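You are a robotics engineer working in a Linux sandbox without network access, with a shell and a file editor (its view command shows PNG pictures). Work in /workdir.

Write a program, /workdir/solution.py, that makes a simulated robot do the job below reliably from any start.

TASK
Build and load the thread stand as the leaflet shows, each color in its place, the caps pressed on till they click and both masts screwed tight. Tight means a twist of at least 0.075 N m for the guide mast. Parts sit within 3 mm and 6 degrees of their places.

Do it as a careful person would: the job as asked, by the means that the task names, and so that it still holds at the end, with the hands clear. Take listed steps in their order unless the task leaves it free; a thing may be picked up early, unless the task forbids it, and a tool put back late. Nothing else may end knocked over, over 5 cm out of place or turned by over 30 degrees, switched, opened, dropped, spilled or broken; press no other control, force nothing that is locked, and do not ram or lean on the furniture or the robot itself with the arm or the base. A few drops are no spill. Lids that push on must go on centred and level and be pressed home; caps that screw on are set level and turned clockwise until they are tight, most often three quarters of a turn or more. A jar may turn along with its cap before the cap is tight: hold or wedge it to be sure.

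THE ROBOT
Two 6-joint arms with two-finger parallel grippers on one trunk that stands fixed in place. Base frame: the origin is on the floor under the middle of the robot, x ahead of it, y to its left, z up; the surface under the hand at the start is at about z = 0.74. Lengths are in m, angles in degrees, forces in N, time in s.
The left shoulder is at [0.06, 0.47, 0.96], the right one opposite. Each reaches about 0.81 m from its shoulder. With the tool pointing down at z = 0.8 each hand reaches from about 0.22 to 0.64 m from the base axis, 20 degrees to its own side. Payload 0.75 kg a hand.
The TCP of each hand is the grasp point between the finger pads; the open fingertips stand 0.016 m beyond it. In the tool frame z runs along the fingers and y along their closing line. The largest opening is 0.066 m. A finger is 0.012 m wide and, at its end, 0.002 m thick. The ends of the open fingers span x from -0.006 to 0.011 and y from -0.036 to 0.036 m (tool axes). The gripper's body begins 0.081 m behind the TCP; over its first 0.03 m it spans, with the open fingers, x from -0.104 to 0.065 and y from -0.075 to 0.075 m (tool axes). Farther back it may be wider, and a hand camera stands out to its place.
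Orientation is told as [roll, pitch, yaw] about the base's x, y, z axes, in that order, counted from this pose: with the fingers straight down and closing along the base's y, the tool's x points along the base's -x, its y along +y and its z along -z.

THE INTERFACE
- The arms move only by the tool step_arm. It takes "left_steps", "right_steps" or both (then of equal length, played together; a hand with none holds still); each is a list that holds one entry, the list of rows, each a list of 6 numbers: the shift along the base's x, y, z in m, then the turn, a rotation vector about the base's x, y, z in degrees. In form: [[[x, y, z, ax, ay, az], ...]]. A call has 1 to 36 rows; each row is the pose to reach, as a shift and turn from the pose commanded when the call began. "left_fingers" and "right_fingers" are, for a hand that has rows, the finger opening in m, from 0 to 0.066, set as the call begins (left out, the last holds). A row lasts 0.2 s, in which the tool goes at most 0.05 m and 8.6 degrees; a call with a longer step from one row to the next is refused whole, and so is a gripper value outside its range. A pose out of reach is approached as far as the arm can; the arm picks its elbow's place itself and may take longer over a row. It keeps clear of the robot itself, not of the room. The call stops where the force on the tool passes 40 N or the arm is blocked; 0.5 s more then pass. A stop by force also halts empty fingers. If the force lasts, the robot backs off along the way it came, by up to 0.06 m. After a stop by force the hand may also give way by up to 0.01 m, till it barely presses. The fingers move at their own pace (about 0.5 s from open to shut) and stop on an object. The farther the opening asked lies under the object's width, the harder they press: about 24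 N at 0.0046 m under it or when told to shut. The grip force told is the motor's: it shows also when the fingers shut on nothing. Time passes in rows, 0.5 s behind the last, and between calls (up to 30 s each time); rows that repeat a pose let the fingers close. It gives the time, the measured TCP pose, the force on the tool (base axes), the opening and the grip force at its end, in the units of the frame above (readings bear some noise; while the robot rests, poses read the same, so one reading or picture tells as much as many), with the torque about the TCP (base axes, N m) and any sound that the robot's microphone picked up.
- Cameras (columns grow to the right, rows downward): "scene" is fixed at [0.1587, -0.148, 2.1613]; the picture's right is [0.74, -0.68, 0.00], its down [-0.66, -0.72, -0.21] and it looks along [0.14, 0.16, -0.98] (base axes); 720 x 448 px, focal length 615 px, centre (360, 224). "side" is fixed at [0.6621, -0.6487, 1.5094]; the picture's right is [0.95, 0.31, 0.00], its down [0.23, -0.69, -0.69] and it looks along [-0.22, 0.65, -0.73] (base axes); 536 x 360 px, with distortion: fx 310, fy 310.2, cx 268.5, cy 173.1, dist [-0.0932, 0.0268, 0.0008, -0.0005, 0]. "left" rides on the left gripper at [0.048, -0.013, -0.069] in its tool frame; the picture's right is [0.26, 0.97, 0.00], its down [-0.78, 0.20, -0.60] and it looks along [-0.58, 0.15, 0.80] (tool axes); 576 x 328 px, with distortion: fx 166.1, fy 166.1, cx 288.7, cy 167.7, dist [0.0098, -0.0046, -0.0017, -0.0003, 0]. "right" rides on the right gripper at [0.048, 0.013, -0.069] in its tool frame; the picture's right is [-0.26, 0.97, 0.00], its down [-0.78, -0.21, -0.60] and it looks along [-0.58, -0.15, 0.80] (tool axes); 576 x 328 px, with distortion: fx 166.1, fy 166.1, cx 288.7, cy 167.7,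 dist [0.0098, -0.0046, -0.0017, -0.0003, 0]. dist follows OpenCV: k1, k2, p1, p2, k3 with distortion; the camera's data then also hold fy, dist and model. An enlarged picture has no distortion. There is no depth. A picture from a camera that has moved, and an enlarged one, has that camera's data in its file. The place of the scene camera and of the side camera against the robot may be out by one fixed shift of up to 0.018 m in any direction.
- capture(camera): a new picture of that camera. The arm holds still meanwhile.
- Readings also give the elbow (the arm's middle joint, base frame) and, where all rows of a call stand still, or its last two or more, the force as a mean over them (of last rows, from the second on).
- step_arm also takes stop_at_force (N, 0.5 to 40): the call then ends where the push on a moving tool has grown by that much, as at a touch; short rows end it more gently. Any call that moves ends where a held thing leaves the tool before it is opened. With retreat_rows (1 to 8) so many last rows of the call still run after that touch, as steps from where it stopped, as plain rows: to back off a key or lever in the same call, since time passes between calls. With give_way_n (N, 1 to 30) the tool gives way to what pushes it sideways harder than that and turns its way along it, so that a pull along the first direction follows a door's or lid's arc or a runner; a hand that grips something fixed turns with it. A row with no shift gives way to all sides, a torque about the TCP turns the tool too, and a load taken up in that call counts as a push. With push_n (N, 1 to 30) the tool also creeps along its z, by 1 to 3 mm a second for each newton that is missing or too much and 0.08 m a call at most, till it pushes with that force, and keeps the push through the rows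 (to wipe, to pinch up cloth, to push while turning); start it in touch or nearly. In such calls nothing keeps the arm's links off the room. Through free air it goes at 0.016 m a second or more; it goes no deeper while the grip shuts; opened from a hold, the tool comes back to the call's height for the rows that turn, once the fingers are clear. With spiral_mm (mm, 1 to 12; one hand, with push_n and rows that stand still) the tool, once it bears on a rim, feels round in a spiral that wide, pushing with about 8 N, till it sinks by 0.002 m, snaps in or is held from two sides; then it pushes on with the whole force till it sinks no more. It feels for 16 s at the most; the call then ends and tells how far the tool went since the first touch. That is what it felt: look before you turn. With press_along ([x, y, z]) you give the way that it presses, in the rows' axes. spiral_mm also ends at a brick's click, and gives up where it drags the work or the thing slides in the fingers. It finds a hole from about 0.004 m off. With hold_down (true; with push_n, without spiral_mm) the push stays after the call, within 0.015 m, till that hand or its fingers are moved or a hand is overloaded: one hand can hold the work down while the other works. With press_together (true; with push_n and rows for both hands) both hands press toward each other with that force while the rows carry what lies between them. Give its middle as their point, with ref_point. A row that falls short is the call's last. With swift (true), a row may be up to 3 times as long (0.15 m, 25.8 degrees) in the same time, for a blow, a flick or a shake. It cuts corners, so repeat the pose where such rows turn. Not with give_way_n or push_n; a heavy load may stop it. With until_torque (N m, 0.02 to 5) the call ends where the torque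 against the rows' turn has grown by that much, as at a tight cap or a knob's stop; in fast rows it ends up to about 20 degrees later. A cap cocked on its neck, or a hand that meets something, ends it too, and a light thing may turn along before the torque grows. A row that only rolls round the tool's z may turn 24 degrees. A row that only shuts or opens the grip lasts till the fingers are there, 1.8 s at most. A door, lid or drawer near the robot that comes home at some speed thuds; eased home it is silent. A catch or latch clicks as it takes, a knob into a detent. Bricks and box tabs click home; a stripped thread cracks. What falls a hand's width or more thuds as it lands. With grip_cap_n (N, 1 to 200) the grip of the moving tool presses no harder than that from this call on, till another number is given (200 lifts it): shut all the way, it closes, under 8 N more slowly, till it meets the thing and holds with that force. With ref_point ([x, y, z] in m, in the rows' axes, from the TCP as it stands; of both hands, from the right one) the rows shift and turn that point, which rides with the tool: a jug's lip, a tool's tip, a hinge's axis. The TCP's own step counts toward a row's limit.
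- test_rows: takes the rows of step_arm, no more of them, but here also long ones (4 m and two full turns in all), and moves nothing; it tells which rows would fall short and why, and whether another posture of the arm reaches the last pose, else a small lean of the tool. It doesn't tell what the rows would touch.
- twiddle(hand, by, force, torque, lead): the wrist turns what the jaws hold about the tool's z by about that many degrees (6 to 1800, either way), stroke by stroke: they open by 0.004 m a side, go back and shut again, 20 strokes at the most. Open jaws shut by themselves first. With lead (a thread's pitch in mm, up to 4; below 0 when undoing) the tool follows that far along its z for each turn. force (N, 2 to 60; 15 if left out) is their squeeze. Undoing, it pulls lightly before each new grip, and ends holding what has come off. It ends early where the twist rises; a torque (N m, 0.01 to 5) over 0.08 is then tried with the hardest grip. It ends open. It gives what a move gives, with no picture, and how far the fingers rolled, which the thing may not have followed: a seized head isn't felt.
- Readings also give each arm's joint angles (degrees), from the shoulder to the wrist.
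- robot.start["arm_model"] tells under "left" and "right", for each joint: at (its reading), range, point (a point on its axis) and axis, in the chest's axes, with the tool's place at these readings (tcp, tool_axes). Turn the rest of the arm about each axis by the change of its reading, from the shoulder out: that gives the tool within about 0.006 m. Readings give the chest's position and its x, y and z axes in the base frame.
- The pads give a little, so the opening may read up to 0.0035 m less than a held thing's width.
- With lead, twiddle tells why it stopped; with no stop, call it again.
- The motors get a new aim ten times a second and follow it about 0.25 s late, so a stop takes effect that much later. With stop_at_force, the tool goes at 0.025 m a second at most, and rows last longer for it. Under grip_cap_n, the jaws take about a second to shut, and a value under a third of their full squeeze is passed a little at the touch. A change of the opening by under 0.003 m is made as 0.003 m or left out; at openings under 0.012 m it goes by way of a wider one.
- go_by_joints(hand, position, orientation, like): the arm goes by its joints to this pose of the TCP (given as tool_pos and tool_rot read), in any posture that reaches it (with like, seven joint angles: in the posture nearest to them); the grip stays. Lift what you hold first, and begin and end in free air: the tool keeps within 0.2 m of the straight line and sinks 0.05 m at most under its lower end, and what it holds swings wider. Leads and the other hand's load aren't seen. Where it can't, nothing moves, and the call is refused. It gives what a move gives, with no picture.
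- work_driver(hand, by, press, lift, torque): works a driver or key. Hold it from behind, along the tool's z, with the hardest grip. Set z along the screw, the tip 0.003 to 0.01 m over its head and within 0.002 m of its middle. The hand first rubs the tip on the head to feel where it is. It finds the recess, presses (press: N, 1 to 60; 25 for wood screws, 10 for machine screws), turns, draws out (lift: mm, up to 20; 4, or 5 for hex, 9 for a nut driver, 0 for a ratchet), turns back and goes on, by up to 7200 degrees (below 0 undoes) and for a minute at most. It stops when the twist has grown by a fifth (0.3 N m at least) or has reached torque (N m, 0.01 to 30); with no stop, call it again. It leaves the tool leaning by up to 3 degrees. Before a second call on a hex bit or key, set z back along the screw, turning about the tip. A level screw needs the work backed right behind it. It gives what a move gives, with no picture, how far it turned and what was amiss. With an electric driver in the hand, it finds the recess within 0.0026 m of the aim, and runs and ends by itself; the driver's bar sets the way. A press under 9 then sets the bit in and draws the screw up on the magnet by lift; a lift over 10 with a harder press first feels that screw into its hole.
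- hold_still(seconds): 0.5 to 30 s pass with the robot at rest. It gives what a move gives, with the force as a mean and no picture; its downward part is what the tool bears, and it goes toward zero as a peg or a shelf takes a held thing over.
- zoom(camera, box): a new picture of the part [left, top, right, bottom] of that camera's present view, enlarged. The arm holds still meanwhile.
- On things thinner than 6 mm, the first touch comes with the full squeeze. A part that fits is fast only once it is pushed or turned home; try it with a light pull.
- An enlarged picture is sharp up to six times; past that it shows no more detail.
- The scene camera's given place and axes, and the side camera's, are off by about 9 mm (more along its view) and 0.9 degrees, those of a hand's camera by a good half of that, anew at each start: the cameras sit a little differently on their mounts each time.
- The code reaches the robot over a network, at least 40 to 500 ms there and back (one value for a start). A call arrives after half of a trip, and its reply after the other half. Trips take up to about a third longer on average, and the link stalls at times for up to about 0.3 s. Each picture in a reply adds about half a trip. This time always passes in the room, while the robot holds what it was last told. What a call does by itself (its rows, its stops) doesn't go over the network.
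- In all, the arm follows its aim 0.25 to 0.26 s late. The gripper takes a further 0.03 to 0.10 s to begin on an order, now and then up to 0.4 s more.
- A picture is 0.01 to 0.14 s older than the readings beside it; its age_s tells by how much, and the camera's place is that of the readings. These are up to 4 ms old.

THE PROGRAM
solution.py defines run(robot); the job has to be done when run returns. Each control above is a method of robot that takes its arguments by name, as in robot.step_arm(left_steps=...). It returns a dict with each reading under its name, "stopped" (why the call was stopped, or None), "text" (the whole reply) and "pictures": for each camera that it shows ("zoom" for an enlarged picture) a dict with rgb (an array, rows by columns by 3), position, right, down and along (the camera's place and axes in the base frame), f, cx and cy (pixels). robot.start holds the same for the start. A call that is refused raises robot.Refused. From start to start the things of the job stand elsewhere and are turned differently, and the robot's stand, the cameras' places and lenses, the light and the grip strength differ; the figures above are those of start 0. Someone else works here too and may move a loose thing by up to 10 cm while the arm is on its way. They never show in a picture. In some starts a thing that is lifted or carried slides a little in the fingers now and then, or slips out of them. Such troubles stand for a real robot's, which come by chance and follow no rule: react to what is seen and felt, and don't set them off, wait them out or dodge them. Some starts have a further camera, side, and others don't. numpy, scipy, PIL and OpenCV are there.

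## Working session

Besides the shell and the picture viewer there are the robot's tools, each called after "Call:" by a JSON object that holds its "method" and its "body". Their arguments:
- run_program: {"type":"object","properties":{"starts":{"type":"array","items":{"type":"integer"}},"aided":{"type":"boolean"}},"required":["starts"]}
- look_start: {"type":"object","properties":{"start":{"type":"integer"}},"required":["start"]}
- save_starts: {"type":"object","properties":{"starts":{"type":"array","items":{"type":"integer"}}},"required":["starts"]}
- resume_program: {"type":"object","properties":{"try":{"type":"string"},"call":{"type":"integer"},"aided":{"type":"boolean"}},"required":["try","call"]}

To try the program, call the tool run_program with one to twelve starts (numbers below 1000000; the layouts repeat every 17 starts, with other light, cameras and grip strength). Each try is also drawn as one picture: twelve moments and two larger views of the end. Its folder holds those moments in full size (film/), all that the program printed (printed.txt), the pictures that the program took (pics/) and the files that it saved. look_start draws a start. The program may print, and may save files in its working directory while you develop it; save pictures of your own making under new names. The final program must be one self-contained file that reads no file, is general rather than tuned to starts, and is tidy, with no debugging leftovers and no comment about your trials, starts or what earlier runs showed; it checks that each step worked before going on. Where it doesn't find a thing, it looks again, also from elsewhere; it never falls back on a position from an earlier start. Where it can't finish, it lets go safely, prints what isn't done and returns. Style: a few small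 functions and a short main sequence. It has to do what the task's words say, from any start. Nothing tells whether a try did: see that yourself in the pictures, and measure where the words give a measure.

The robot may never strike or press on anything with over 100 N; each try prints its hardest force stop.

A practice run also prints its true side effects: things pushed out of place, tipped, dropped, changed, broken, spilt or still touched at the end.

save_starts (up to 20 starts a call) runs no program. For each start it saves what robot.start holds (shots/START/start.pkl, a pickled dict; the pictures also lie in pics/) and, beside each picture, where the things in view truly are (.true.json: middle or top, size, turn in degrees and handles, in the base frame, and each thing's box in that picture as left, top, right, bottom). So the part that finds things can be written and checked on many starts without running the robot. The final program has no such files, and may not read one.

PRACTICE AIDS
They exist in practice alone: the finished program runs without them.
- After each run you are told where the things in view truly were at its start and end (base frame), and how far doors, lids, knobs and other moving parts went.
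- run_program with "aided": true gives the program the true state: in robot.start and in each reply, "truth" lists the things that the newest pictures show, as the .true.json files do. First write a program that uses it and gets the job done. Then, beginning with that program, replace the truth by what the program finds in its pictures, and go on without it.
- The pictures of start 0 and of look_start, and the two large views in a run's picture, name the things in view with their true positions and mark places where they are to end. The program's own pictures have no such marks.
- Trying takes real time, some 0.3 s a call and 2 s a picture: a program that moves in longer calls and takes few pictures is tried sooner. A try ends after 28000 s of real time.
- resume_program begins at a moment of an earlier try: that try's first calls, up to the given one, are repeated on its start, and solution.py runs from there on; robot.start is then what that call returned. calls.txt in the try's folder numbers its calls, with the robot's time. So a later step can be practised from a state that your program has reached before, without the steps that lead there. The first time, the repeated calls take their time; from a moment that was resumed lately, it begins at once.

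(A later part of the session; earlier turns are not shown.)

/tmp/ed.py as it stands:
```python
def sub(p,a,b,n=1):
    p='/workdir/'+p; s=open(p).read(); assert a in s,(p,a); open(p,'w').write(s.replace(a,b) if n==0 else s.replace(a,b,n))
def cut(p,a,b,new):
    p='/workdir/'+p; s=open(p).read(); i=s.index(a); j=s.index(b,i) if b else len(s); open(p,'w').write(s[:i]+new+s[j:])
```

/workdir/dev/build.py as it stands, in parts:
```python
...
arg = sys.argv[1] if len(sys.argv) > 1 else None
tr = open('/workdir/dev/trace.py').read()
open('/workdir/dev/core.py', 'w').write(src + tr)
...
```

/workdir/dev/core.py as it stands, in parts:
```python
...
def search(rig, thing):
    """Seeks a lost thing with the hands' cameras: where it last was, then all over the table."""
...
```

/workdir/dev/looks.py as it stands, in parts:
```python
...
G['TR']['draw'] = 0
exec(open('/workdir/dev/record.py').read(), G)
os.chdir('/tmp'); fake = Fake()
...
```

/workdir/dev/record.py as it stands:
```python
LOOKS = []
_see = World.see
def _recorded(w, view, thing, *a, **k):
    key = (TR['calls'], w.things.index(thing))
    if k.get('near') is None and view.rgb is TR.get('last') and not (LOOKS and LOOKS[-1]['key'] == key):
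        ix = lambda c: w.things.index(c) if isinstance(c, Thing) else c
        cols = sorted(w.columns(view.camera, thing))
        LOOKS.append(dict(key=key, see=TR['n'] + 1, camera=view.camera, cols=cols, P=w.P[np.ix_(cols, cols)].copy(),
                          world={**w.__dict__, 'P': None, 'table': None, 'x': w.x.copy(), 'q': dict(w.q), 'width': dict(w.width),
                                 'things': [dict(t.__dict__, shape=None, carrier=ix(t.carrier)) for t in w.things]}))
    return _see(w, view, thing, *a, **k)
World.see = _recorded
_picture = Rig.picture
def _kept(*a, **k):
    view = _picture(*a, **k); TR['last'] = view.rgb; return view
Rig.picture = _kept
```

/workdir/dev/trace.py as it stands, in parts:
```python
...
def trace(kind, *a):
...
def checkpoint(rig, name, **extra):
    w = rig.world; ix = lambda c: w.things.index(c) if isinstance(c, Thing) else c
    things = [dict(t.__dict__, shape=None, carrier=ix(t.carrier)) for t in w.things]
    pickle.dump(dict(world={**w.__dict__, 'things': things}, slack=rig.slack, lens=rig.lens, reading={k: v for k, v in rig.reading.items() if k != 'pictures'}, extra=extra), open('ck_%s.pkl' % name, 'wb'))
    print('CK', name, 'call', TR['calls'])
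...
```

Call:
{"method": "run_program", "body": {"starts": [78,79,80,81,82,83,84,85,86,87,88,89]}}

```text
start 78: the program ran to its end; ended at 1000 s after 516 calls; force stops 0; side effects: none; picture: runs/038_start78/film.png
truly, at the start (base frame, m): thread stand base middle [0.461, -0.058, 0.759], turned -91.0 degrees; cone pin middle [0.46, -0.277, 0.791], turned -87.0 degrees; cone seat middle [0.402, 0.256, 0.756], turned -147.0 degrees; thread cone middle [0.286, 0.247, 0.775], turned -158.0 degrees; cone pin middle [0.463, -0.327, 0.791], turned -87.0 degrees; cone seat middle [0.323, 0.046, 0.756], turned -130.0 degrees; thread cone middle [0.456, 0.162, 0.775], turned 139.0 degrees; cone pin middle [0.465, -0.377, 0.791], turned -87.0 degrees; cone seat middle [0.329, 0.159, 0.756], turned 105.0 degrees; thread cone middle [0.364, 0.463, 0.775], turned -177.0 degrees; spool pin middle [0.411, -0.305, 0.784], turned -87.0 degrees; thread reel middle [0.57, 0.212, 0.765], turned 13.0 degrees; spool pin middle [0.414, -0.355, 0.784], turned -87.0 degrees; thread reel middle [0.502, 0.312, 0.765], turned -127.0 degrees; wound bobbin middle [0.655, -0.35, 0.746], turned 146.0 degrees; thread guide middle [0.605, -0.05, 0.756], turned -90.0 degrees
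truly, at the end (base frame, m): thread stand base middle [0.461, -0.058, 0.759], turned -91.0 degrees; cone pin middle [0.497, 0.011, 0.793], turned -16.0 degrees; cone seat middle [0.497, 0.011, 0.778], turned -178.0 degrees; thread cone middle [0.497, 0.01, 0.801], turned -121.0 degrees; cone pin middle [0.496, -0.059, 0.793], turned -29.0 degrees; cone seat middle [0.496, -0.129, 0.778], turned -165.0 degrees; thread cone middle [0.497, -0.059, 0.801], turned 164.0 degrees; cone pin middle [0.495, -0.129, 0.793], turned -53.0 degrees; cone seat middle [0.496, -0.059, 0.778], turned 10.0 degrees; thread cone middle [0.496, -0.129, 0.801], turned 68.0 degrees; spool pin middle [0.427, 0.012, 0.786], turned -48.0 degrees; thread reel middle [0.426, 0.012, 0.787], turned -16.0 degrees; spool pin middle [0.425, -0.128, 0.786], turned -75.0 degrees; thread reel middle [0.424, -0.128, 0.787], turned -145.0 degrees; wound bobbin middle [0.426, -0.058, 0.768], turned 151.0 degrees; thread guide middle [0.605, -0.05, 0.756], turned -90.0 degrees
EXC PicklingError("Can't pickle <class '<run_path>.Thing'>: import of module '<run_path>' failed")
Trying again, as the seat or its place is not where it was.
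_pickle.PicklingError: Can't pickle <class '<run_path>.Thing'>: import of module '<run_path>' failed
real time 1886 s, cpu 250 s, calls 516

start 79: the program ran to its end; ended at 826 s after 513 calls; force stops 0; side effects: none; picture: runs/038_start79/film.png
truly, at the start (base frame, m): thread stand base middle [0.478, -0.012, 0.759], turned -89.0 degrees; cone pin middle [0.434, -0.218, 0.791], turned -100.0 degrees; cone seat middle [0.313, 0.318, 0.756], turned -86.0 degrees; thread cone middle [0.409, 0.383, 0.775], turned -174.0 degrees; cone pin middle [0.425, -0.268, 0.791], turned -100.0 degrees; cone seat middle [0.356, 0.082, 0.756], turned -49.0 degrees; thread cone middle [0.437, 0.206, 0.775], turned -92.0 degrees; cone pin middle [0.416, -0.317, 0.791], turned -100.0 degrees; cone seat middle [0.356, 0.205, 0.756], turned 122.0 degrees; thread cone middle [0.501, 0.315, 0.775], turned 166.0 degrees; spool pin middle [0.38, -0.234, 0.784], turned -100.0 degrees; thread reel middle [0.626, 0.375, 0.765], turned -17.0 degrees; spool pin middle [0.371, -0.283, 0.784], turned -100.0 degrees; thread reel middle [0.588, 0.483, 0.765], turned 153.0 degrees; wound bobbin middle [0.3, -0.203, 0.746], turned -169.0 degrees; thread guide middle [0.614, 0.035, 0.756], turned -93.0 degrees
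truly, at the end (base frame, m): thread stand base middle [0.478, -0.012, 0.759], turned -89.0 degrees; cone pin middle [0.512, 0.058, 0.793], turned -58.0 degrees; cone seat middle [0.512, 0.058, 0.778], turned -76.0 degrees; thread cone middle [0.512, 0.057, 0.801], turned 169.0 degrees; cone pin middle [0.513, -0.012, 0.793], turned -43.0 degrees; cone seat middle [0.515, -0.081, 0.778], turned -73.0 degrees; thread cone middle [0.513, -0.013, 0.801], turned -65.0 degrees; cone pin middle [0.515, -0.081, 0.793], turned -85.0 degrees; cone seat middle [0.513, -0.012, 0.778], turned 126.0 degrees; thread cone middle [0.516, -0.08, 0.801], turned 97.0 degrees; spool pin middle [0.441, 0.057, 0.786], turned -41.0 degrees; thread reel middle [0.441, 0.057, 0.787], turned -56.0 degrees; spool pin middle [0.444, -0.083, 0.786], turned -72.0 degrees; thread reel middle [0.443, -0.084, 0.787], turned 142.0 degrees; wound bobbin middle [0.442, -0.013, 0.768], turned 115.0 degrees; thread guide middle [0.614, 0.035, 0.756], turned -93.0 degrees
EXC PicklingError("Can't pickle <class '<run_path>.Thing'>: import of module '<run_path>' failed")
_pickle.PicklingError: Can't pickle <class '<run_path>.Thing'>: import of module '<run_path>' failed
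real time 1783 s, cpu 233 s, calls 513

start 80: the program ran to its end; ended at 994 s after 577 calls; force stops 0; side effects: none; picture: runs/038_start80/film.png
truly, at the start (base frame, m): thread stand base middle [0.476, 0.023, 0.759], turned -91.0 degrees; cone pin middle [0.503, -0.206, 0.791], turned -90.0 degrees; cone seat middle [0.626, 0.421, 0.756], turned -57.0 degrees; thread cone middle [0.339, 0.173, 0.775], turned -45.0 degrees; cone pin middle [0.503, -0.256, 0.791], turned -90.0 degrees; cone seat middle [0.315, 0.394, 0.756], turned 57.0 degrees; thread cone middle [0.404, 0.392, 0.775], turned -79.0 degrees; cone pin middle [0.503, -0.306, 0.791], turned -90.0 degrees; cone seat middle [0.616, 0.321, 0.756], turned -158.0 degrees; thread cone middle [0.354, -0.02, 0.775], turned 38.0 degrees; spool pin middle [0.453, -0.231, 0.784], turned -90.0 degrees; thread reel middle [0.307, 0.299, 0.765], turned -60.0 degrees; spool pin middle [0.453, -0.281, 0.784], turned -90.0 degrees; thread reel middle [0.694, 0.154, 0.765], turned -102.0 degrees; wound bobbin middle [0.338, -0.289, 0.746], turned -32.0 degrees; thread guide middle [0.604, -0.007, 0.756], turned -91.0 degrees
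truly, at the end (base frame, m): thread stand base middle [0.477, 0.023, 0.759], turned -92.0 degrees; cone pin middle [0.513, 0.092, 0.793], turned -47.0 degrees; cone seat middle [0.512, 0.022, 0.778], turned -88.0 degrees; thread cone middle [0.513, 0.091, 0.801], turned -39.0 degrees; cone pin middle [0.512, 0.022, 0.793], turned -12.0 degrees; cone seat middle [0.513, 0.092, 0.778], turned 99.0 degrees; thread cone middle [0.513, 0.022, 0.801], turned -56.0 degrees; cone pin middle [0.51, -0.047, 0.793], turned -48.0 degrees; cone seat middle [0.51, -0.047, 0.778], turned -149.0 degrees; thread cone middle [0.511, -0.047, 0.801], turned -20.0 degrees; spool pin middle [0.443, 0.094, 0.786], turned -30.0 degrees; thread reel middle [0.443, 0.094, 0.787], turned -74.0 degrees; spool pin middle [0.44, -0.046, 0.786], turned -80.0 degrees; thread reel middle [0.44, -0.046, 0.787], turned -104.0 degrees; wound bobbin middle [0.441, 0.024, 0.768], turned -29.0 degrees; thread guide middle [0.604, -0.007, 0.756], turned -91.0 degrees
EXC PicklingError("Can't pickle <class '<run_path>.Thing'>: import of module '<run_path>' failed")
Trying again, as the cone pin does not go in.
Trying again, as the blue cone is not where it was.
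_pickle.PicklingError: Can't pickle <class '<run_path>.Thing'>: import of module '<run_path>' failed
real time 1924 s, cpu 262 s, calls 577

start 81: the program ran to its end; ended at 1078 s after 559 calls; force stops 0; side effects: none; picture: runs/038_start81/film.png
truly, at the start (base frame, m): thread stand base middle [0.519, -0.019, 0.759], turned -91.0 degrees; cone pin middle [0.446, -0.289, 0.791], turned -99.0 degrees; cone seat middle [0.378, 0.105, 0.756], turned -80.0 degrees; thread cone middle [0.537, 0.362, 0.775], turned 11.0 degrees; cone pin middle [0.438, -0.338, 0.791], turned -99.0 degrees; cone seat middle [0.376, 0.35, 0.756], turned -9.0 degrees; thread cone middle [0.358, 0.268, 0.775], turned 167.0 degrees; cone pin middle [0.43, -0.388, 0.791], turned -99.0 degrees; cone seat middle [0.439, 0.219, 0.756], turned 163.0 degrees; thread cone middle [0.363, -0.017, 0.775], turned 65.0 degrees; spool pin middle [0.393, -0.306, 0.784], turned -99.0 degrees; thread reel middle [0.681, 0.153, 0.765], turned 76.0 degrees; spool pin middle [0.385, -0.355, 0.784], turned -99.0 degrees; thread reel middle [0.599, 0.224, 0.765], turned 152.0 degrees; wound bobbin middle [0.398, -0.489, 0.746], turned 124.0 degrees; thread guide middle [0.647, -0.118, 0.756], turned -86.0 degrees
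truly, at the end (base frame, m): thread stand base middle [0.519, -0.019, 0.759], turned -91.0 degrees; cone pin middle [0.555, 0.051, 0.793], turned -66.0 degrees; cone seat middle [0.552, -0.089, 0.778], turned -95.0 degrees; thread cone middle [0.556, 0.051, 0.801], turned 3.0 degrees; cone pin middle [0.554, -0.019, 0.793], turned -50.0 degrees; cone seat middle [0.555, 0.05, 0.778], turned -9.0 degrees; thread cone middle [0.554, -0.02, 0.801], turned -166.0 degrees; cone pin middle [0.552, -0.089, 0.793], turned -40.0 degrees; cone seat middle [0.554, -0.02, 0.778], turned -133.0 degrees; thread cone middle [0.552, -0.088, 0.801], turned 49.0 degrees; spool pin middle [0.485, 0.052, 0.786], turned -51.0 degrees; thread reel middle [0.485, 0.051, 0.787], turned 89.0 degrees; thread reel middle [0.483, -0.088, 0.787], turned 166.0 degrees; wound bobbin middle [0.484, -0.018, 0.768], turned 159.0 degrees; thread guide middle [0.647, -0.118, 0.756], turned -86.0 degrees; spool cap middle [0.485, 0.052, 0.821], turned 179.0 degrees
EXC PicklingError("Can't pickle <class '<run_path>.Thing'>: import of module '<run_path>' failed")
Trying again, as the cap is not where it was.
_pickle.PicklingError: Can't pickle <class '<run_path>.Thing'>: import of module '<run_path>' failed
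real time 1916 s, cpu 267 s, calls 559

start 82: the program ran to its end; ended at 993 s after 529 calls; force stops 0; side effects: none; picture: runs/038_start82/film.png
truly, at the start (base frame, m): thread stand base middle [0.509, -0.17, 0.759], turned -86.0 degrees; cone pin middle [0.55, -0.37, 0.791], turned -90.0 degrees; cone seat middle [0.515, 0.088, 0.756], turned -167.0 degrees; thread cone middle [0.579, 0.201, 0.775], turned 46.0 degrees; cone pin middle [0.55, -0.42, 0.791], turned -90.0 degrees; cone seat middle [0.382, 0.015, 0.756], turned 73.0 degrees; thread cone middle [0.622, 0.125, 0.775], turned 114.0 degrees; cone pin middle [0.55, -0.47, 0.791], turned -90.0 degrees; cone seat middle [0.402, 0.134, 0.756], turned 57.0 degrees; thread cone middle [0.397, 0.288, 0.775], turned -129.0 degrees; spool pin middle [0.5, -0.395, 0.784], turned -90.0 degrees; thread reel middle [0.618, 0.021, 0.765], turned 77.0 degrees; spool pin middle [0.5, -0.445, 0.784], turned -90.0 degrees; thread reel middle [0.421, 0.205, 0.765], turned 20.0 degrees; wound bobbin middle [0.648, -0.374, 0.746], turned -146.0 degrees; thread guide middle [0.697, -0.132, 0.756], turned -99.0 degrees
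truly, at the end (base frame, m): thread stand base middle [0.51, -0.17, 0.759], turned -86.0 degrees; cone pin middle [0.54, -0.098, 0.793], turned -48.0 degrees; cone seat middle [0.546, -0.167, 0.778], turned 141.0 degrees; thread cone middle [0.541, -0.098, 0.801], turned 45.0 degrees; cone pin middle [0.545, -0.167, 0.793], turned -42.0 degrees; cone seat middle [0.55, -0.237, 0.778], turned 31.0 degrees; thread cone middle [0.546, -0.167, 0.801], turned 95.0 degrees; cone pin middle [0.55, -0.237, 0.793], turned -60.0 degrees; cone seat middle [0.541, -0.098, 0.778], turned 0.0 degrees; thread cone middle [0.551, -0.237, 0.801], turned 173.0 degrees; spool pin middle [0.47, -0.103, 0.786], turned -42.0 degrees; thread reel middle [0.47, -0.103, 0.787], turned 64.0 degrees; spool pin middle [0.479, -0.243, 0.786], turned -62.0 degrees; thread reel middle [0.479, -0.243, 0.787], turned -2.0 degrees; wound bobbin middle [0.475, -0.172, 0.768], turned -143.0 degrees; thread guide middle [0.697, -0.132, 0.756], turned -99.0 degrees
EXC PicklingError("Can't pickle <class '<run_path>.Thing'>: import of module '<run_path>' failed")
_pickle.PicklingError: Can't pickle <class '<run_path>.Thing'>: import of module '<run_path>' failed
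real time 1880 s, cpu 256 s, calls 529

start 83: the program ran to its end; ended at 944 s after 515 calls; force stops 0; side effects: none; picture: runs/038_start83/film.png
truly, at the start (base frame, m): thread stand base middle [0.465, -0.05, 0.759], turned -90.0 degrees; cone pin middle [0.495, -0.315, 0.791], turned -84.0 degrees; cone seat middle [0.663, 0.146, 0.756], turned -21.0 degrees; thread cone middle [0.419, 0.313, 0.775], turned 33.0 degrees; cone pin middle [0.5, -0.365, 0.791], turned -84.0 degrees; cone seat middle [0.516, 0.177, 0.756], turned -7.0 degrees; thread cone middle [0.342, 0.018, 0.775], turned 86.0 degrees; cone pin middle [0.505, -0.415, 0.791], turned -84.0 degrees; cone seat middle [0.669, 0.24, 0.756], turned -171.0 degrees; thread cone middle [0.534, 0.254, 0.775], turned 168.0 degrees; spool pin middle [0.447, -0.345, 0.784], turned -84.0 degrees; thread reel middle [0.458, 0.412, 0.765], turned 109.0 degrees; spool pin middle [0.452, -0.395, 0.784], turned -84.0 degrees; thread reel middle [0.324, 0.264, 0.765], turned 164.0 degrees; wound bobbin middle [0.35, -0.122, 0.746], turned -161.0 degrees; thread guide middle [0.621, -0.044, 0.756], turned -92.0 degrees
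truly, at the end (base frame, m): thread stand base middle [0.465, -0.05, 0.759], turned -90.0 degrees; cone pin middle [0.5, 0.02, 0.793], turned -5.0 degrees; cone seat middle [0.501, -0.049, 0.778], turned -8.0 degrees; thread cone middle [0.501, 0.019, 0.801], turned -18.0 degrees; cone pin middle [0.5, -0.05, 0.793], turned -45.0 degrees; cone seat middle [0.501, -0.12, 0.778], turned -76.0 degrees; thread cone middle [0.501, -0.049, 0.801], turned 81.0 degrees; cone pin middle [0.501, -0.12, 0.793], turned -45.0 degrees; cone seat middle [0.5, 0.02, 0.778], turned 161.0 degrees; thread cone middle [0.502, -0.12, 0.801], turned 56.0 degrees; spool pin middle [0.43, 0.02, 0.786], turned -21.0 degrees; thread reel middle [0.429, 0.02, 0.787], turned 63.0 degrees; spool pin middle [0.43, -0.12, 0.786], turned -75.0 degrees; thread reel middle [0.429, -0.12, 0.787], turned 174.0 degrees; wound bobbin middle [0.43, -0.05, 0.768], turned -152.0 degrees; thread guide middle [0.621, -0.044, 0.756], turned -92.0 degrees
EXC PicklingError("Can't pickle <class '<run_path>.Thing'>: import of module '<run_path>' failed")
_pickle.PicklingError: Can't pickle <class '<run_path>.Thing'>: import of module '<run_path>' failed
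real time 1897 s, cpu 268 s, calls 515

start 84: the program ran to its end; ended at 998 s after 564 calls; force stops 0; side effects: none; picture: runs/038_start84/film.png
truly, at the start (base frame, m): thread stand base middle [0.525, -0.12, 0.759], turned -91.0 degrees; cone pin middle [0.553, -0.352, 0.791], turned -84.0 degrees; cone seat middle [0.384, 0.344, 0.756], turned -126.0 degrees; thread cone middle [0.583, 0.13, 0.775], turned -82.0 degrees; cone pin middle [0.559, -0.401, 0.791], turned -84.0 degrees; cone seat middle [0.335, 0.127, 0.756], turned 81.0 degrees; thread cone middle [0.513, 0.204, 0.775], turned 149.0 degrees; cone pin middle [0.564, -0.451, 0.791], turned -84.0 degrees; cone seat middle [0.428, 0.192, 0.756], turned 44.0 degrees; thread cone middle [0.405, 0.08, 0.775], turned 159.0 degrees; spool pin middle [0.506, -0.382, 0.784], turned -84.0 degrees; thread reel middle [0.558, 0.327, 0.765], turned -50.0 degrees; spool pin middle [0.512, -0.432, 0.784], turned -84.0 degrees; thread reel middle [0.398, -0.167, 0.765], turned 79.0 degrees; wound bobbin middle [0.419, -0.438, 0.746], turned -112.0 degrees; thread guide middle [0.66, -0.068, 0.756], turned -86.0 degrees
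truly, at the end (base frame, m): thread stand base middle [0.525, -0.12, 0.759], turned -91.0 degrees; cone pin middle [0.561, -0.05, 0.793], turned -46.0 degrees; cone seat middle [0.561, -0.05, 0.778], turned -140.0 degrees; thread cone middle [0.56, -0.051, 0.801], turned -115.0 degrees; cone pin middle [0.56, -0.121, 0.793], turned -45.0 degrees; cone seat middle [0.559, -0.191, 0.778], turned 20.0 degrees; thread cone middle [0.561, -0.121, 0.801], turned 72.0 degrees; cone pin middle [0.559, -0.191, 0.793], turned -42.0 degrees; cone seat middle [0.56, -0.121, 0.778], turned 9.0 degrees; thread cone middle [0.559, -0.19, 0.801], turned 132.0 degrees; thread reel middle [0.49, -0.05, 0.787], turned -106.0 degrees; thread reel middle [0.488, -0.19, 0.787], turned 77.0 degrees; wound bobbin middle [0.489, -0.12, 0.768], turned -148.0 degrees; thread guide middle [0.66, -0.068, 0.756], turned -86.0 degrees; spool cap middle [0.49, -0.05, 0.821], turned -165.0 degrees; spool cap middle [0.489, -0.19, 0.821], turned -126.0 degrees
EXC PicklingError("Can't pickle <class '<run_path>.Thing'>: import of module '<run_path>' failed")
Trying again, as the yellow cone is not where it was.
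_pickle.PicklingError: Can't pickle <class '<run_path>.Thing'>: import of module '<run_path>' failed
real time 1900 s, cpu 270 s, calls 564

start 85: the program ran to its end; ended at 986 s after 626 calls; force stops 0; side effects: none; picture: runs/038_start85/film.png
truly, at the start (base frame, m): thread stand base middle [0.468, 0.061, 0.759], turned -84.0 degrees; cone pin middle [0.533, -0.159, 0.791], turned -104.0 degrees; cone seat middle [0.414, 0.306, 0.756], turned 6.0 degrees; thread cone middle [0.564, 0.338, 0.775], turned 146.0 degrees; cone pin middle [0.521, -0.208, 0.791], turned -104.0 degrees; cone seat middle [0.321, 0.059, 0.756], turned 83.0 degrees; thread cone middle [0.699, 0.26, 0.775], turned -1.0 degrees; cone pin middle [0.508, -0.256, 0.791], turned -104.0 degrees; cone seat middle [0.337, 0.381, 0.756], turned 1.0 degrees; thread cone middle [0.427, 0.394, 0.775], turned 168.0 degrees; spool pin middle [0.478, -0.171, 0.784], turned -104.0 degrees; thread reel middle [0.465, 0.493, 0.765], turned 62.0 degrees; spool pin middle [0.466, -0.22, 0.784], turned -104.0 degrees; thread reel middle [0.348, 0.48, 0.765], turned -20.0 degrees; wound bobbin middle [0.483, -0.37, 0.746], turned 80.0 degrees; thread guide middle [0.64, 0.045, 0.756], turned -89.0 degrees
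truly, at the end (base frame, m): thread stand base middle [0.468, 0.061, 0.759], turned -84.0 degrees; cone pin middle [0.496, 0.134, 0.793], turned -39.0 degrees; cone seat middle [0.504, 0.064, 0.778], turned -22.0 degrees; thread cone middle [0.496, 0.134, 0.801], turned 127.0 degrees; cone pin middle [0.503, 0.065, 0.793], turned -65.0 degrees; cone seat middle [0.511, -0.004, 0.778], turned 90.0 degrees; thread cone middle [0.504, 0.065, 0.801], turned -49.0 degrees; cone pin middle [0.511, -0.004, 0.793], turned -95.0 degrees; cone seat middle [0.496, 0.134, 0.778], turned -22.0 degrees; thread cone middle [0.511, -0.004, 0.801], turned 88.0 degrees; spool pin middle [0.426, 0.126, 0.786], turned -15.0 degrees; thread reel middle [0.426, 0.126, 0.787], turned 19.0 degrees; spool pin middle [0.441, -0.013, 0.786], turned -112.0 degrees; thread reel middle [0.441, -0.013, 0.787], turned -40.0 degrees; wound bobbin middle [0.434, 0.057, 0.768], turned 95.0 degrees; thread guide middle [0.64, 0.045, 0.756], turned -89.0 degrees
EXC PicklingError("Can't pickle <class '<run_path>.Thing'>: import of module '<run_path>' failed")
Trying again, as the cone pin does not go in.
Trying again, as the cone pin does not go in.
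_pickle.PicklingError: Can't pickle <class '<run_path>.Thing'>: import of module '<run_path>' failed
real time 1901 s, cpu 265 s, calls 626

start 86: the program ran to its end; ended at 865 s after 478 calls; force stops 0; side effects: none; picture: runs/038_start86/film.png
truly, at the start (base frame, m): thread stand base middle [0.468, -0.067, 0.759], turned -86.0 degrees; cone pin middle [0.537, -0.292, 0.791], turned -98.0 degrees; cone seat middle [0.313, -0.073, 0.756], turned 101.0 degrees; thread cone middle [0.563, 0.15, 0.775], turned -128.0 degrees; cone pin middle [0.53, -0.342, 0.791], turned -98.0 degrees; cone seat middle [0.519, 0.311, 0.756], turned -73.0 degrees; thread cone middle [0.392, 0.209, 0.775], turned -57.0 degrees; cone pin middle [0.523, -0.391, 0.791], turned -98.0 degrees; cone seat middle [0.352, 0.389, 0.756], turned 32.0 degrees; thread cone middle [0.701, -0.107, 0.775], turned -55.0 degrees; spool pin middle [0.484, -0.31, 0.784], turned -98.0 degrees; thread reel middle [0.307, 0.097, 0.765], turned 27.0 degrees; spool pin middle [0.477, -0.36, 0.784], turned -98.0 degrees; thread reel middle [0.334, 0.008, 0.765], turned -139.0 degrees; wound bobbin middle [0.405, -0.358, 0.746], turned -63.0 degrees; thread guide middle [0.604, -0.097, 0.756], turned -87.0 degrees
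truly, at the end (base frame, m): thread stand base middle [0.468, -0.067, 0.759], turned -86.0 degrees; cone pin middle [0.498, 0.005, 0.793], turned -50.0 degrees; cone seat middle [0.508, -0.134, 0.778], turned 81.0 degrees; thread cone middle [0.499, 0.004, 0.801], turned -148.0 degrees; cone pin middle [0.503, -0.065, 0.793], turned -64.0 degrees; cone seat middle [0.503, -0.064, 0.778], turned -125.0 degrees; thread cone middle [0.503, -0.064, 0.801], turned -56.0 degrees; cone pin middle [0.508, -0.134, 0.793], turned -68.0 degrees; cone seat middle [0.499, 0.005, 0.778], turned 10.0 degrees; thread cone middle [0.509, -0.133, 0.801], turned -62.0 degrees; spool pin middle [0.428, 0.001, 0.786], turned -46.0 degrees; thread reel middle [0.428, 0.0, 0.787], turned 10.0 degrees; spool pin middle [0.437, -0.14, 0.786], turned -51.0 degrees; thread reel middle [0.437, -0.14, 0.787], turned -154.0 degrees; wound bobbin middle [0.433, -0.069, 0.768], turned -47.0 degrees; thread guide middle [0.604, -0.097, 0.756], turned -87.0 degrees
EXC PicklingError("Can't pickle <class '<run_path>.Thing'>: import of module '<run_path>' failed")
Trying again, as the right hand was stopped: stopped in row 6 (right hand): the held thing left the tool; the
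_pickle.PicklingError: Can't pickle <class '<run_path>.Thing'>: import of module '<run_path>' failed
real time 1689 s, cpu 226 s, calls 478

start 87: the program ran to its end; ended at 1061 s after 738 calls; force stops 0; side effects: none; picture: runs/038_start87/film.png
truly, at the start (base frame, m): thread stand base middle [0.465, 0.05, 0.759], turned -90.0 degrees; cone pin middle [0.5, -0.17, 0.791], turned -90.0 degrees; cone seat middle [0.321, 0.301, 0.756], turned 116.0 degrees; thread cone middle [0.62, 0.218, 0.775], turned -53.0 degrees; cone pin middle [0.5, -0.22, 0.791], turned -90.0 degrees; cone seat middle [0.418, 0.387, 0.756], turned 137.0 degrees; thread cone middle [0.592, 0.506, 0.775], turned -158.0 degrees; cone pin middle [0.5, -0.27, 0.791], turned -90.0 degrees; cone seat middle [0.407, 0.547, 0.756], turned -123.0 degrees; thread cone middle [0.45, 0.292, 0.775], turned -114.0 degrees; spool pin middle [0.45, -0.195, 0.784], turned -90.0 degrees; thread reel middle [0.318, 0.201, 0.765], turned 161.0 degrees; spool pin middle [0.45, -0.245, 0.784], turned -90.0 degrees; thread reel middle [0.305, 0.106, 0.765], turned 148.0 degrees; wound bobbin middle [0.594, -0.255, 0.746], turned -88.0 degrees; thread guide middle [0.602, -0.007, 0.756], turned -86.0 degrees
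truly, at the end (base frame, m): thread stand base middle [0.465, 0.05, 0.759], turned -90.0 degrees; cone pin middle [0.501, 0.12, 0.793], turned -75.0 degrees; cone seat middle [0.501, -0.02, 0.778], turned 167.0 degrees; thread cone middle [0.501, 0.119, 0.801], turned -74.0 degrees; cone pin middle [0.5, 0.05, 0.793], turned 7.0 degrees; cone seat middle [0.501, 0.049, 0.778], turned 167.0 degrees; thread cone middle [0.5, 0.048, 0.801], turned 150.0 degrees; cone pin middle [0.5, -0.02, 0.793], turned -72.0 degrees; cone seat middle [0.501, 0.12, 0.778], turned 163.0 degrees; thread cone middle [0.501, -0.021, 0.801], turned -134.0 degrees; spool pin middle [0.43, 0.12, 0.786], turned -51.0 degrees; thread reel middle [0.43, 0.12, 0.787], turned 154.0 degrees; spool pin middle [0.43, -0.02, 0.786], turned -69.0 degrees; thread reel middle [0.429, -0.02, 0.787], turned 122.0 degrees; wound bobbin middle [0.43, 0.05, 0.768], turned -110.0 degrees; thread guide middle [0.602, -0.007, 0.756], turned -86.0 degrees
EXC PicklingError("Can't pickle <class '<run_path>.Thing'>: import of module '<run_path>' failed")
Trying again, as the cone pin does not go in.
Trying again, as the bobbin does not go in.
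Trying again, as the bobbin does not go in.
_pickle.PicklingError: Can't pickle <class '<run_path>.Thing'>: import of module '<run_path>' failed
real time 2182 s, cpu 319 s, calls 738

start 88: the program ran to its end; ended at 873 s after 496 calls; force stops 0; side effects: none; picture: runs/038_start88/film.png
truly, at the start (base frame, m): thread stand base middle [0.473, -0.047, 0.759], turned -90.0 degrees; cone pin middle [0.49, -0.255, 0.791], turned -91.0 degrees; cone seat middle [0.433, 0.23, 0.756], turned 53.0 degrees; thread cone middle [0.36, -0.009, 0.775], turned 11.0 degrees; cone pin middle [0.489, -0.305, 0.791], turned -91.0 degrees; cone seat middle [0.388, 0.34, 0.756], turned -22.0 degrees; thread cone middle [0.582, 0.299, 0.775], turned 3.0 degrees; cone pin middle [0.489, -0.355, 0.791], turned -91.0 degrees; cone seat middle [0.309, 0.239, 0.756], turned -41.0 degrees; thread cone middle [0.46, 0.435, 0.775], turned 47.0 degrees; spool pin middle [0.44, -0.28, 0.784], turned -91.0 degrees; thread reel middle [0.515, 0.296, 0.765], turned -108.0 degrees; spool pin middle [0.439, -0.33, 0.784], turned -91.0 degrees; thread reel middle [0.343, 0.165, 0.765], turned 139.0 degrees; wound bobbin middle [0.317, -0.355, 0.746], turned -176.0 degrees; thread guide middle [0.616, -0.02, 0.756], turned -78.0 degrees
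truly, at the end (base frame, m): thread stand base middle [0.473, -0.047, 0.759], turned -90.0 degrees; cone pin middle [0.508, 0.023, 0.793], turned -2.0 degrees; cone seat middle [0.508, -0.117, 0.778], turned 18.0 degrees; thread cone middle [0.509, 0.023, 0.801], turned 7.0 degrees; cone pin middle [0.509, -0.047, 0.793], turned -45.0 degrees; cone seat middle [0.508, 0.023, 0.778], turned -80.0 degrees; thread cone middle [0.509, -0.046, 0.801], turned -64.0 degrees; cone pin middle [0.508, -0.117, 0.793], turned -63.0 degrees; cone seat middle [0.509, -0.047, 0.778], turned 13.0 degrees; thread cone middle [0.509, -0.117, 0.801], turned -6.0 degrees; spool pin middle [0.438, 0.023, 0.786], turned -26.0 degrees; thread reel middle [0.438, 0.023, 0.787], turned -112.0 degrees; spool pin middle [0.438, -0.118, 0.786], turned -74.0 degrees; thread reel middle [0.438, -0.118, 0.787], turned 110.0 degrees; wound bobbin middle [0.438, -0.047, 0.768], turned -144.0 degrees; thread guide middle [0.616, -0.02, 0.756], turned -78.0 degrees
EXC PicklingError("Can't pickle <class '<run_path>.Thing'>: import of module '<run_path>' failed")
_pickle.PicklingError: Can't pickle <class '<run_path>.Thing'>: import of module '<run_path>' failed
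real time 1690 s, cpu 254 s, calls 496

start 89: the program ran to its end; ended at 956 s after 599 calls; force stops 0; side effects: none; picture: runs/038_start89/film.png
truly, at the start (base frame, m): thread stand base middle [0.475, -0.008, 0.759], turned 89.0 degrees; cone pin middle [0.503, -0.231, 0.791], turned -95.0 degrees; cone seat middle [0.324, -0.126, 0.756], turned 158.0 degrees; thread cone middle [0.35, 0.432, 0.775], turned -129.0 degrees; cone pin middle [0.498, -0.28, 0.791], turned -95.0 degrees; cone seat middle [0.56, 0.476, 0.756], turned -155.0 degrees; thread cone middle [0.515, 0.274, 0.775], turned -5.0 degrees; cone pin middle [0.494, -0.33, 0.791], turned -95.0 degrees; cone seat middle [0.302, 0.201, 0.756], turned -23.0 degrees; thread cone middle [0.386, 0.29, 0.775], turned -9.0 degrees; spool pin middle [0.451, -0.251, 0.784], turned -95.0 degrees; thread reel middle [0.581, 0.391, 0.765], turned -177.0 degrees; spool pin middle [0.447, -0.301, 0.784], turned -95.0 degrees; thread reel middle [0.584, 0.18, 0.765], turned -104.0 degrees; wound bobbin middle [0.675, -0.215, 0.746], turned 77.0 degrees; thread guide middle [0.617, -0.019, 0.756], turned -80.0 degrees
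truly, at the end (base frame, m): thread stand base middle [0.475, -0.008, 0.759], turned 89.0 degrees; cone pin middle [0.441, 0.062, 0.793], turned -40.0 degrees; cone seat middle [0.438, -0.078, 0.778], turned 157.0 degrees; thread cone middle [0.437, -0.079, 0.801], turned -152.0 degrees; cone pin middle [0.44, -0.008, 0.793], turned -50.0 degrees; cone seat middle [0.441, 0.062, 0.778], turned 159.0 degrees; thread cone middle [0.441, -0.008, 0.801], turned -48.0 degrees; cone pin middle [0.438, -0.077, 0.793], turned -62.0 degrees; cone seat middle [0.44, -0.008, 0.778], turned 28.0 degrees; thread cone middle [0.441, 0.061, 0.801], turned -38.0 degrees; spool pin middle [0.51, 0.062, 0.786], turned -17.0 degrees; thread reel middle [0.508, -0.079, 0.787], turned 107.0 degrees; spool pin middle [0.508, -0.079, 0.786], turned -92.0 degrees; thread reel middle [0.51, 0.062, 0.787], turned -98.0 degrees; wound bobbin middle [0.51, -0.008, 0.768], turned 6.0 degrees; thread guide middle [0.617, -0.019, 0.756], turned -80.0 degrees
EXC PicklingError("Can't pickle <class '<run_path>.Thing'>: import of module '<run_path>' failed")
Trying again, as the bobbin does not go in.
Trying again, as the bobbin does not sit in its place.
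_pickle.PicklingError: Can't pickle <class '<run_path>.Thing'>: import of module '<run_path>' failed
real time 1926 s, cpu 266 s, calls 599
```

```bash
cd /workdir; cat > /tmp/e5.py <<'EOF'
exec(open('/tmp/ed.py').read())
sub('dev/trace.py',"dict(t.__dict__, shape=None, carrier=ix(t.carrier))","dict(t.__dict__, shape=None, home=None, carrier=ix(t.carrier))")
sub('dev/record.py',"dict(t.__dict__, shape=None, carrier=ix(t.carrier))","dict(t.__dict__, shape=None, home=None, carrier=ix(t.carrier))")
EOF
python /tmp/e5.py
cat > dev/inserts.py <<'EOF'
"how many strokes each insertion took"
import sys,re,glob,collections
S=collections.defaultdict(list)
for f in sorted(sum((glob.glob(f'/workdir/runs/{a}*/trace.txt') for a in sys.argv[1:]),[])):
    kind=None;n=0
    for l in open(f):
        m=re.search(r'== leg (?:red |yellow |blue |green |pink )?([a-z ]+) (left|right) cost',l)
        if m or l.startswith('Trying') or re.search(r'^#\d+ left ',l):
            if n and goal: S[kind].append((n,f.split('/')[3][9:]))
            n=0
        if m: kind=m[1]; goal=' goal ' in l
        if re.search(r'^#\d+ seen',l): n+=1
for k,v in S.items(): print(k,len(v),sorted(collections.Counter(n for n,_ in v).items()),[x for x in v if x[0]>2])
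EOF
python dev/inserts.py 038; echo; python dev/inserts.py 033 037; grep -n -E "leg|over|read|seen|down|Trying|rethink| left " runs/038_start80/trace.txt | sed -n 1,75p | cut -c1-130
```

```text
cone pin 40 [(1, 33), (2, 3), (6, 4)] [(6, '80'), (6, '85'), (6, '85'), (6, '87')]
seat 36 [(1, 36)] []
cone 36 [(1, 35), (2, 1)] []
spool pin 24 [(1, 23), (2, 1)] []
reel 24 [(1, 24)] []
cap 24 [(1, 24)] []
bobbin 15 [(1, 6), (2, 3), (4, 1), (6, 5)] [(6, '79'), (4, '80'), (6, '84'), (6, '87'), (6, '87'), (6, '89')]

cone pin 50 [(1, 43), (5, 1), (6, 6)] [(5, '68'), (6, '70'), (6, '70'), (6, '71'), (6, '73'), (6, '75'), (6, '77')]
seat 33 [(1, 32), (2, 1)] []
cone 32 [(1, 32)] []
spool pin 18 [(1, 16), (2, 2)] []
reel 18 [(1, 18)] []
cap 15 [(1, 14), (2, 1)] []
bobbin 10 [(1, 6), (2, 2), (3, 1), (6, 1)] [(6, '50'), (3, '60')]
guide 5 [(1, 5)] []
mast 6 [(1, 5), (2, 1)] []
49:#46 == leg cone pin right cost 1.9 goal  t116
56:#57 == leg cone pin right cost 1.1 goal held t140
64:#65 over [-0.5 -0.1 21.8]
65:#66 read [-1.0 -1.9 0.2] [-5.2 -6.0 3.6]
69:#68 seen [-1.2 -1.8 0.1] entry 13
73:#72 left cone pin [0.1 -0.1 -0.6] tilt [-0.1 -0.0]
74:#72 == leg cone pin right cost 1.1 goal  t160
80:#80 == leg cone pin right cost 0.3 goal held t174
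87:#86 over [0.5 0.4 23.2]
88:#87 read [3.3 3.7 12.0] [4.7 5.1 7.3]
91:   rethink cone pin d[-4.1 0.6 -0.0] r[0.6 3.6 0.9] sh 0.60 -> 0.60 merit x1.02
93:#89 seen [2.2 2.1 12.1] entry 13
97:#93 over [0.3 -0.4 23.8]
98:#94 read [1.8 1.6 10.7] [3.6 2.1 6.5]
102:#96 seen [1.8 1.7 10.8] entry 13
106:#100 over [2.0 2.7 29.1]
110:#103 over [-1.4 0.9 21.9]
114:#106 over [1.0 -0.9 17.0]
115:#107 read [3.0 3.2 10.9] [-2.7 -5.6 8.1]
119:#109 seen [3.1 3.2 11.2] entry 13
123:#113 over [-0.3 -1.1 22.2]
124:#114 read [0.1 0.3 12.0] [3.6 2.8 6.0]
127:   rethink cone pin d[-3.5 1.0 0.2] r[0.9 3.2 0.0] sh 0.64 -> 0.66 merit x1.09
129:#116 seen [0.4 0.4 12.2] entry 13
133:#120 over [2.4 2.6 27.6]
134:#121 read [3.9 4.0 11.8] [-6.0 -8.0 4.7]
137:   rethink cone pin d[-3.6 1.1 0.2] r[1.0 3.2 0.0] sh 0.64 -> 0.66 merit x1.07
139:#123 seen [4.0 4.1 11.9] entry 13
143:#127 over [-1.3 -1.1 25.7]
144:#128 read [0.5 -0.1 12.9] [4.3 4.4 7.4]
148:#130 seen [0.6 -0.1 12.8] entry 13
149:Trying again, as the cone pin does not go in.
167:#144 == leg cone pin right cost 0.5 goal held t251
174:#151 over [-1.8 -0.0 21.0]
178:#154 over [0.5 0.8 21.1]
179:#155 read [1.8 2.5 11.1] [3.6 2.2 7.6]
183:#157 seen [1.9 2.5 11.1] entry 13
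187:#161 over [0.4 -1.2 24.7]
188:#162 read [0.3 1.1 5.9] [2.5 1.7 2.6]
192:#164 seen [0.2 1.1 6.0] entry 13
193:#165 down [0.3 1.0 0.3] [3.0 2.8 2.6]
197:#169 left cone pin [0.1 -0.1 -0.7] tilt [-0.3 -0.4]
198:#169 == leg cone pin right cost 0.6 goal  t284
204:#177 == leg cone pin right cost 0.3 goal held t298
211:#183 over [1.2 -0.4 23.5]
212:#184 read [0.1 -0.5 3.6] [4.2 2.2 3.4]
216:#186 seen [0.5 -0.3 3.6] entry 13
217:#187 down [0.6 0.6 -1.1] [-4.6 -3.8 2.3]
221:#191 left cone pin [-0.0 0.1 -0.4] tilt [-0.3 0.0]
222:#191 == leg seat left cost 2.4 goal  t317
223:#194 swung left [0.2 -0.8 0.3 1.2 -0.5 -1.2]
229:#202 == leg seat left cost 1.7 goal held t340
230:#204 swung left [0.1 0.3 0.0 1.7 0.6 -1.7]
239:#210 over [0.8 -0.1 87.3]
240:#211 read [0.0 0.6 66.5] [-0.7 0.8 2.9]
245:#213 seen [-0.2 0.5 66.6] entry 77
246:#214 down [0.0 -0.3 0.7] [-8.2 9.7 7.9]
251:#218 left seat [0.1 -0.3 0.7] tilt [-0.0 0.1]
252:#218 == leg seat left cost 1.1 goal  t367
258:#226 == leg seat left cost 0.9 goal held t385
267:#232 over [-0.1 0.4 87.3]
268:#233 read [-1.6 0.4 67.2] [-0.1 0.4 2.4]
273:#235 seen [-1.5 0.2 67.3] entry 77
274:#236 down [-0.2 -0.5 1.1] [0.7 -0.4 6.9]
279:#240 left seat [-0.1 -0.2 0.9] tilt [0.2 -0.1]
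280:#240 == leg seat left cost 1.3 goal  t409
281:#242 swung left [0.0 1.1 0.0 -2.5 -0.5 2.3]
287:#250 == leg seat left cost 0.6 goal held t430
288:#252 swung left [0.1 0.1 -0.2 0.7 0.3 -0.7]
297:#258 over [-0.0 -0.2 86.5]
298:#259 read [-0.1 -0.2 68.8] [2.8 -0.9 3.8]
303:#261 seen [0.1 -0.3 69.0] entry 77
304:#262 down [2.0 -1.1 2.7] [-8.6 8.2 9.6]
309:#266 left seat [-0.5 0.1 0.6] tilt [-0.0 0.3]
310:#266 == leg blue cone right cost 0.6 goal  t458
```

```bash
cd /workdir; sed -n 74,104p runs/038_start80/trace.txt | cut -c1-130; for s in 85 87; do echo == $s; grep -n -E "leg|over|read|seen|down|Trying|rethink| left " runs/038_start$s/trace.txt | awk '/Trying again, as the cone pin/{print; exit} {print}' | tail -32 | cut -c1-110; done
```

```text
#72 == leg cone pin right cost 1.1 goal  t160
   see 50 #74 r cone_pin n90 sh 0.92 sur 0.9 d[0.7 0.8 -1.0] r[-0.0 0.1 0.0]
   see 51 #76 r cone_pin n86 sh 0.88 sur 0.6 d[0.0 0.0 -0.7] r[0.3 0.8 0.0]
#77 at [-0.8 1.8 -1.0]
#78 grip cone pin 6.5
   see 52 #80 r cone_pin n104 sh 0.87 sur 1.0 d[-0.5 -0.4 -0.3] r[-0.1 0.9 0.6]
#80 == leg cone pin right cost 0.3 goal held t174
   see 53 #82 r base n125 sh 0.79 sur 0.6 d[-0.1 -0.4 0.5] r[0.0 0.0 -0.0]
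   see 54 #83 r base n127 sh 0.78 sur 0.8 d[-0.0 -0.1 0.3] r[0.0 -0.0 -0.0]
   see 55 #83 r cone_pin n85 sh 0.75 sur 0.7 d[0.0 -0.1 -0.3] r[-0.0 0.2 0.9]
   see 56 #85 r base n120 sh 0.79 sur 0.3 d[0.1 -0.3 0.1] r[0.0 -0.0 -0.1]
   see 57 #86 r base n139 sh 0.81 sur 0.9 d[-0.0 -0.1 0.2] r[0.0 -0.0 -0.1]
   see 58 #86 r cone_pin n86 sh 0.65 sur 0.8 d[0.1 -0.1 -0.2] r[-0.0 0.1 0.6]
#86 over [0.5 0.4 23.2]
#87 read [3.3 3.7 12.0] [4.7 5.1 7.3]
   see 59 #88 r base n119 sh 0.82 sur 0.4 d[-0.3 -0.1 0.0] r[-0.0 0.1 0.1]
   see 60 #89 r base n137 sh 0.85 sur 0.9 d[-0.1 -0.1 0.0] r[-0.0 0.0 0.0]
   rethink cone pin d[-4.1 0.6 -0.0] r[0.6 3.6 0.9] sh 0.60 -> 0.60 merit x1.02
   see 61 #89 r cone_pin n85 sh 0.60 sur 2.0 d[-2.3 0.3 0.0] r[0.3 1.9 0.8] MOVED 18
#89 seen [2.2 2.1 12.1] entry 13
   see 62 #92 r base n118 sh 0.79 sur 0.2 d[0.2 0.1 0.1] r[0.0 -0.0 -0.1]
   see 63 #93 r base n132 sh 0.79 sur 0.9 d[0.1 0.1 0.1] r[0.0 -0.0 -0.0]
   see 64 #93 r cone_pin n87 sh 0.68 sur 1.2 d[-0.4 -0.1 0.0] r[0.1 0.9 3.0]
#93 over [0.3 -0.4 23.8]
#94 read [1.8 1.6 10.7] [3.6 2.1 6.5]
   see 65 #95 r base n120 sh 0.81 sur 0.1 d[0.0 -0.2 0.0] r[0.0 0.0 0.0]
   see 66 #96 r base n133 sh 0.84 sur 0.6 d[-0.1 -0.0 -0.0] r[0.0 0.0 -0.0]
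   see 67 #96 r cone_pin n81 sh 0.65 sur 1.2 d[-0.9 0.1 0.1] r[0.2 1.0 0.2]
#96 seen [1.8 1.7 10.8] entry 13
   see 68 #99 r base n98 sh 0.81 sur 0.2 d[-0.0 0.3 -0.0] r[0.0 0.0 -0.0]
   see 69 #100 r base n119 sh 0.82 sur 0.7 d[-0.1 0.0 -0.1] r[0.0 0.0 0.0]
== 85
50:#46 == leg cone pin right cost 4.2 goal  t108
57:#57 == leg cone pin right cost 4.2 goal held t130
65:#65 over [-1.1 1.9 23.2]
69:#68 over [2.1 -2.0 19.7]
73:#71 over [-0.8 0.6 17.5]
74:#72 read [0.3 1.3 11.6] [-3.1 -9.6 7.3]
77:   rethink cone pin d[-1.7 -1.1 0.6] r[-1.1 2.3 4.8] sh 0.67 -> 0.72 merit x1.17
79:#74 seen [-0.9 -0.1 12.1] entry 13
83:#78 over [0.9 -0.1 26.5]
84:#79 read [0.3 2.7 12.8] [-1.9 -5.1 8.3]
87:   rethink cone pin d[-2.1 -0.6 0.5] r[-0.6 2.4 -2.1] sh 0.71 -> 0.74 merit x1.09
89:#81 seen [1.0 1.8 13.4] entry 13
92:   rethink cone pin d[-1.0 -0.5 -0.1] r[-0.4 0.9 1.1] sh 0.71 -> 0.73 merit x1.03
94:#85 over [2.3 1.3 28.5]
95:#86 read [2.4 4.9 13.9] [-0.8 -5.8 9.3]
99:#88 seen [2.7 4.6 14.2] entry 13
103:#92 over [-1.1 -0.9 22.3]
104:#93 read [-1.0 -0.5 12.1] [-4.9 -8.0 9.3]
108:#95 seen [-0.9 -0.4 12.1] entry 13
112:#99 over [2.6 3.3 32.1]
113:#100 read [3.0 5.1 14.3] [-3.8 -8.0 11.2]
117:#102 seen [3.0 5.1 14.2] entry 13
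121:#106 over [-1.9 -1.8 22.2]
122:#107 read [-1.9 -0.9 12.2] [-0.5 1.0 2.2]
126:#109 seen [-1.5 -1.2 12.3] entry 13
127:Trying again, as the cone pin does not go in.
== 87
51:#46 == leg cone pin right cost 4.9 goal  t116
58:#57 == leg cone pin right cost 5.2 goal held t136
66:#65 over [2.7 -0.7 25.8]
70:#68 over [0.1 1.2 18.9]
71:#69 read [1.7 2.2 11.6] [0.8 3.8 4.5]
75:#71 seen [1.7 2.0 11.3] entry 13
78:   rethink cone pin d[0.7 0.5 -1.9] r[0.4 -0.4 -2.1] sh 0.69 -> 0.70 merit x1.07
80:#75 over [2.2 1.0 29.8]
84:#78 over [1.1 0.4 23.0]
85:#79 read [1.1 2.9 12.2] [-9.8 -7.9 8.3]
88:   rethink cone pin d[-3.1 -1.5 0.7] r[-1.5 3.0 -3.1] sh 0.68 -> 0.71 merit x1.15
90:#81 seen [1.7 2.0 12.1] entry 13
94:#85 over [0.5 0.2 29.7]
95:#86 read [2.6 4.9 15.6] [-1.7 -2.6 7.4]
98:   rethink cone pin d[-2.7 -1.0 0.4] r[-1.3 2.9 -3.5] sh 0.68 -> 0.71 merit x1.04
100:#88 seen [2.7 3.4 14.3] entry 13
104:#92 over [1.2 -1.5 26.3]
108:#95 over [-2.4 -0.1 24.1]
112:#98 over [-0.6 -0.2 20.1]
113:#99 read [0.9 -0.1 12.4] [-4.8 -4.8 10.4]
116:   rethink cone pin d[-2.8 -1.5 0.7] r[-1.5 2.8 -0.7] sh 0.74 -> 0.75 merit x1.06
118:#101 seen [0.3 0.3 12.9] entry 13
122:#105 over [2.5 3.6 30.2]
123:#106 read [5.1 4.8 14.7] [-2.4 -5.6 10.5]
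127:#108 seen [3.8 4.0 14.8] entry 13
131:#112 over [-2.0 -3.4 21.6]
132:#113 read [-1.8 0.3 12.8] [-3.6 -8.5 7.1]
135:   rethink cone pin d[-2.5 -1.4 0.9] r[-1.5 2.7 0.7] sh 0.76 -> 0.76 merit x1.03
137:#115 seen [-2.3 0.7 14.2] entry 13
138:Trying again, as the cone pin does not go in.
```

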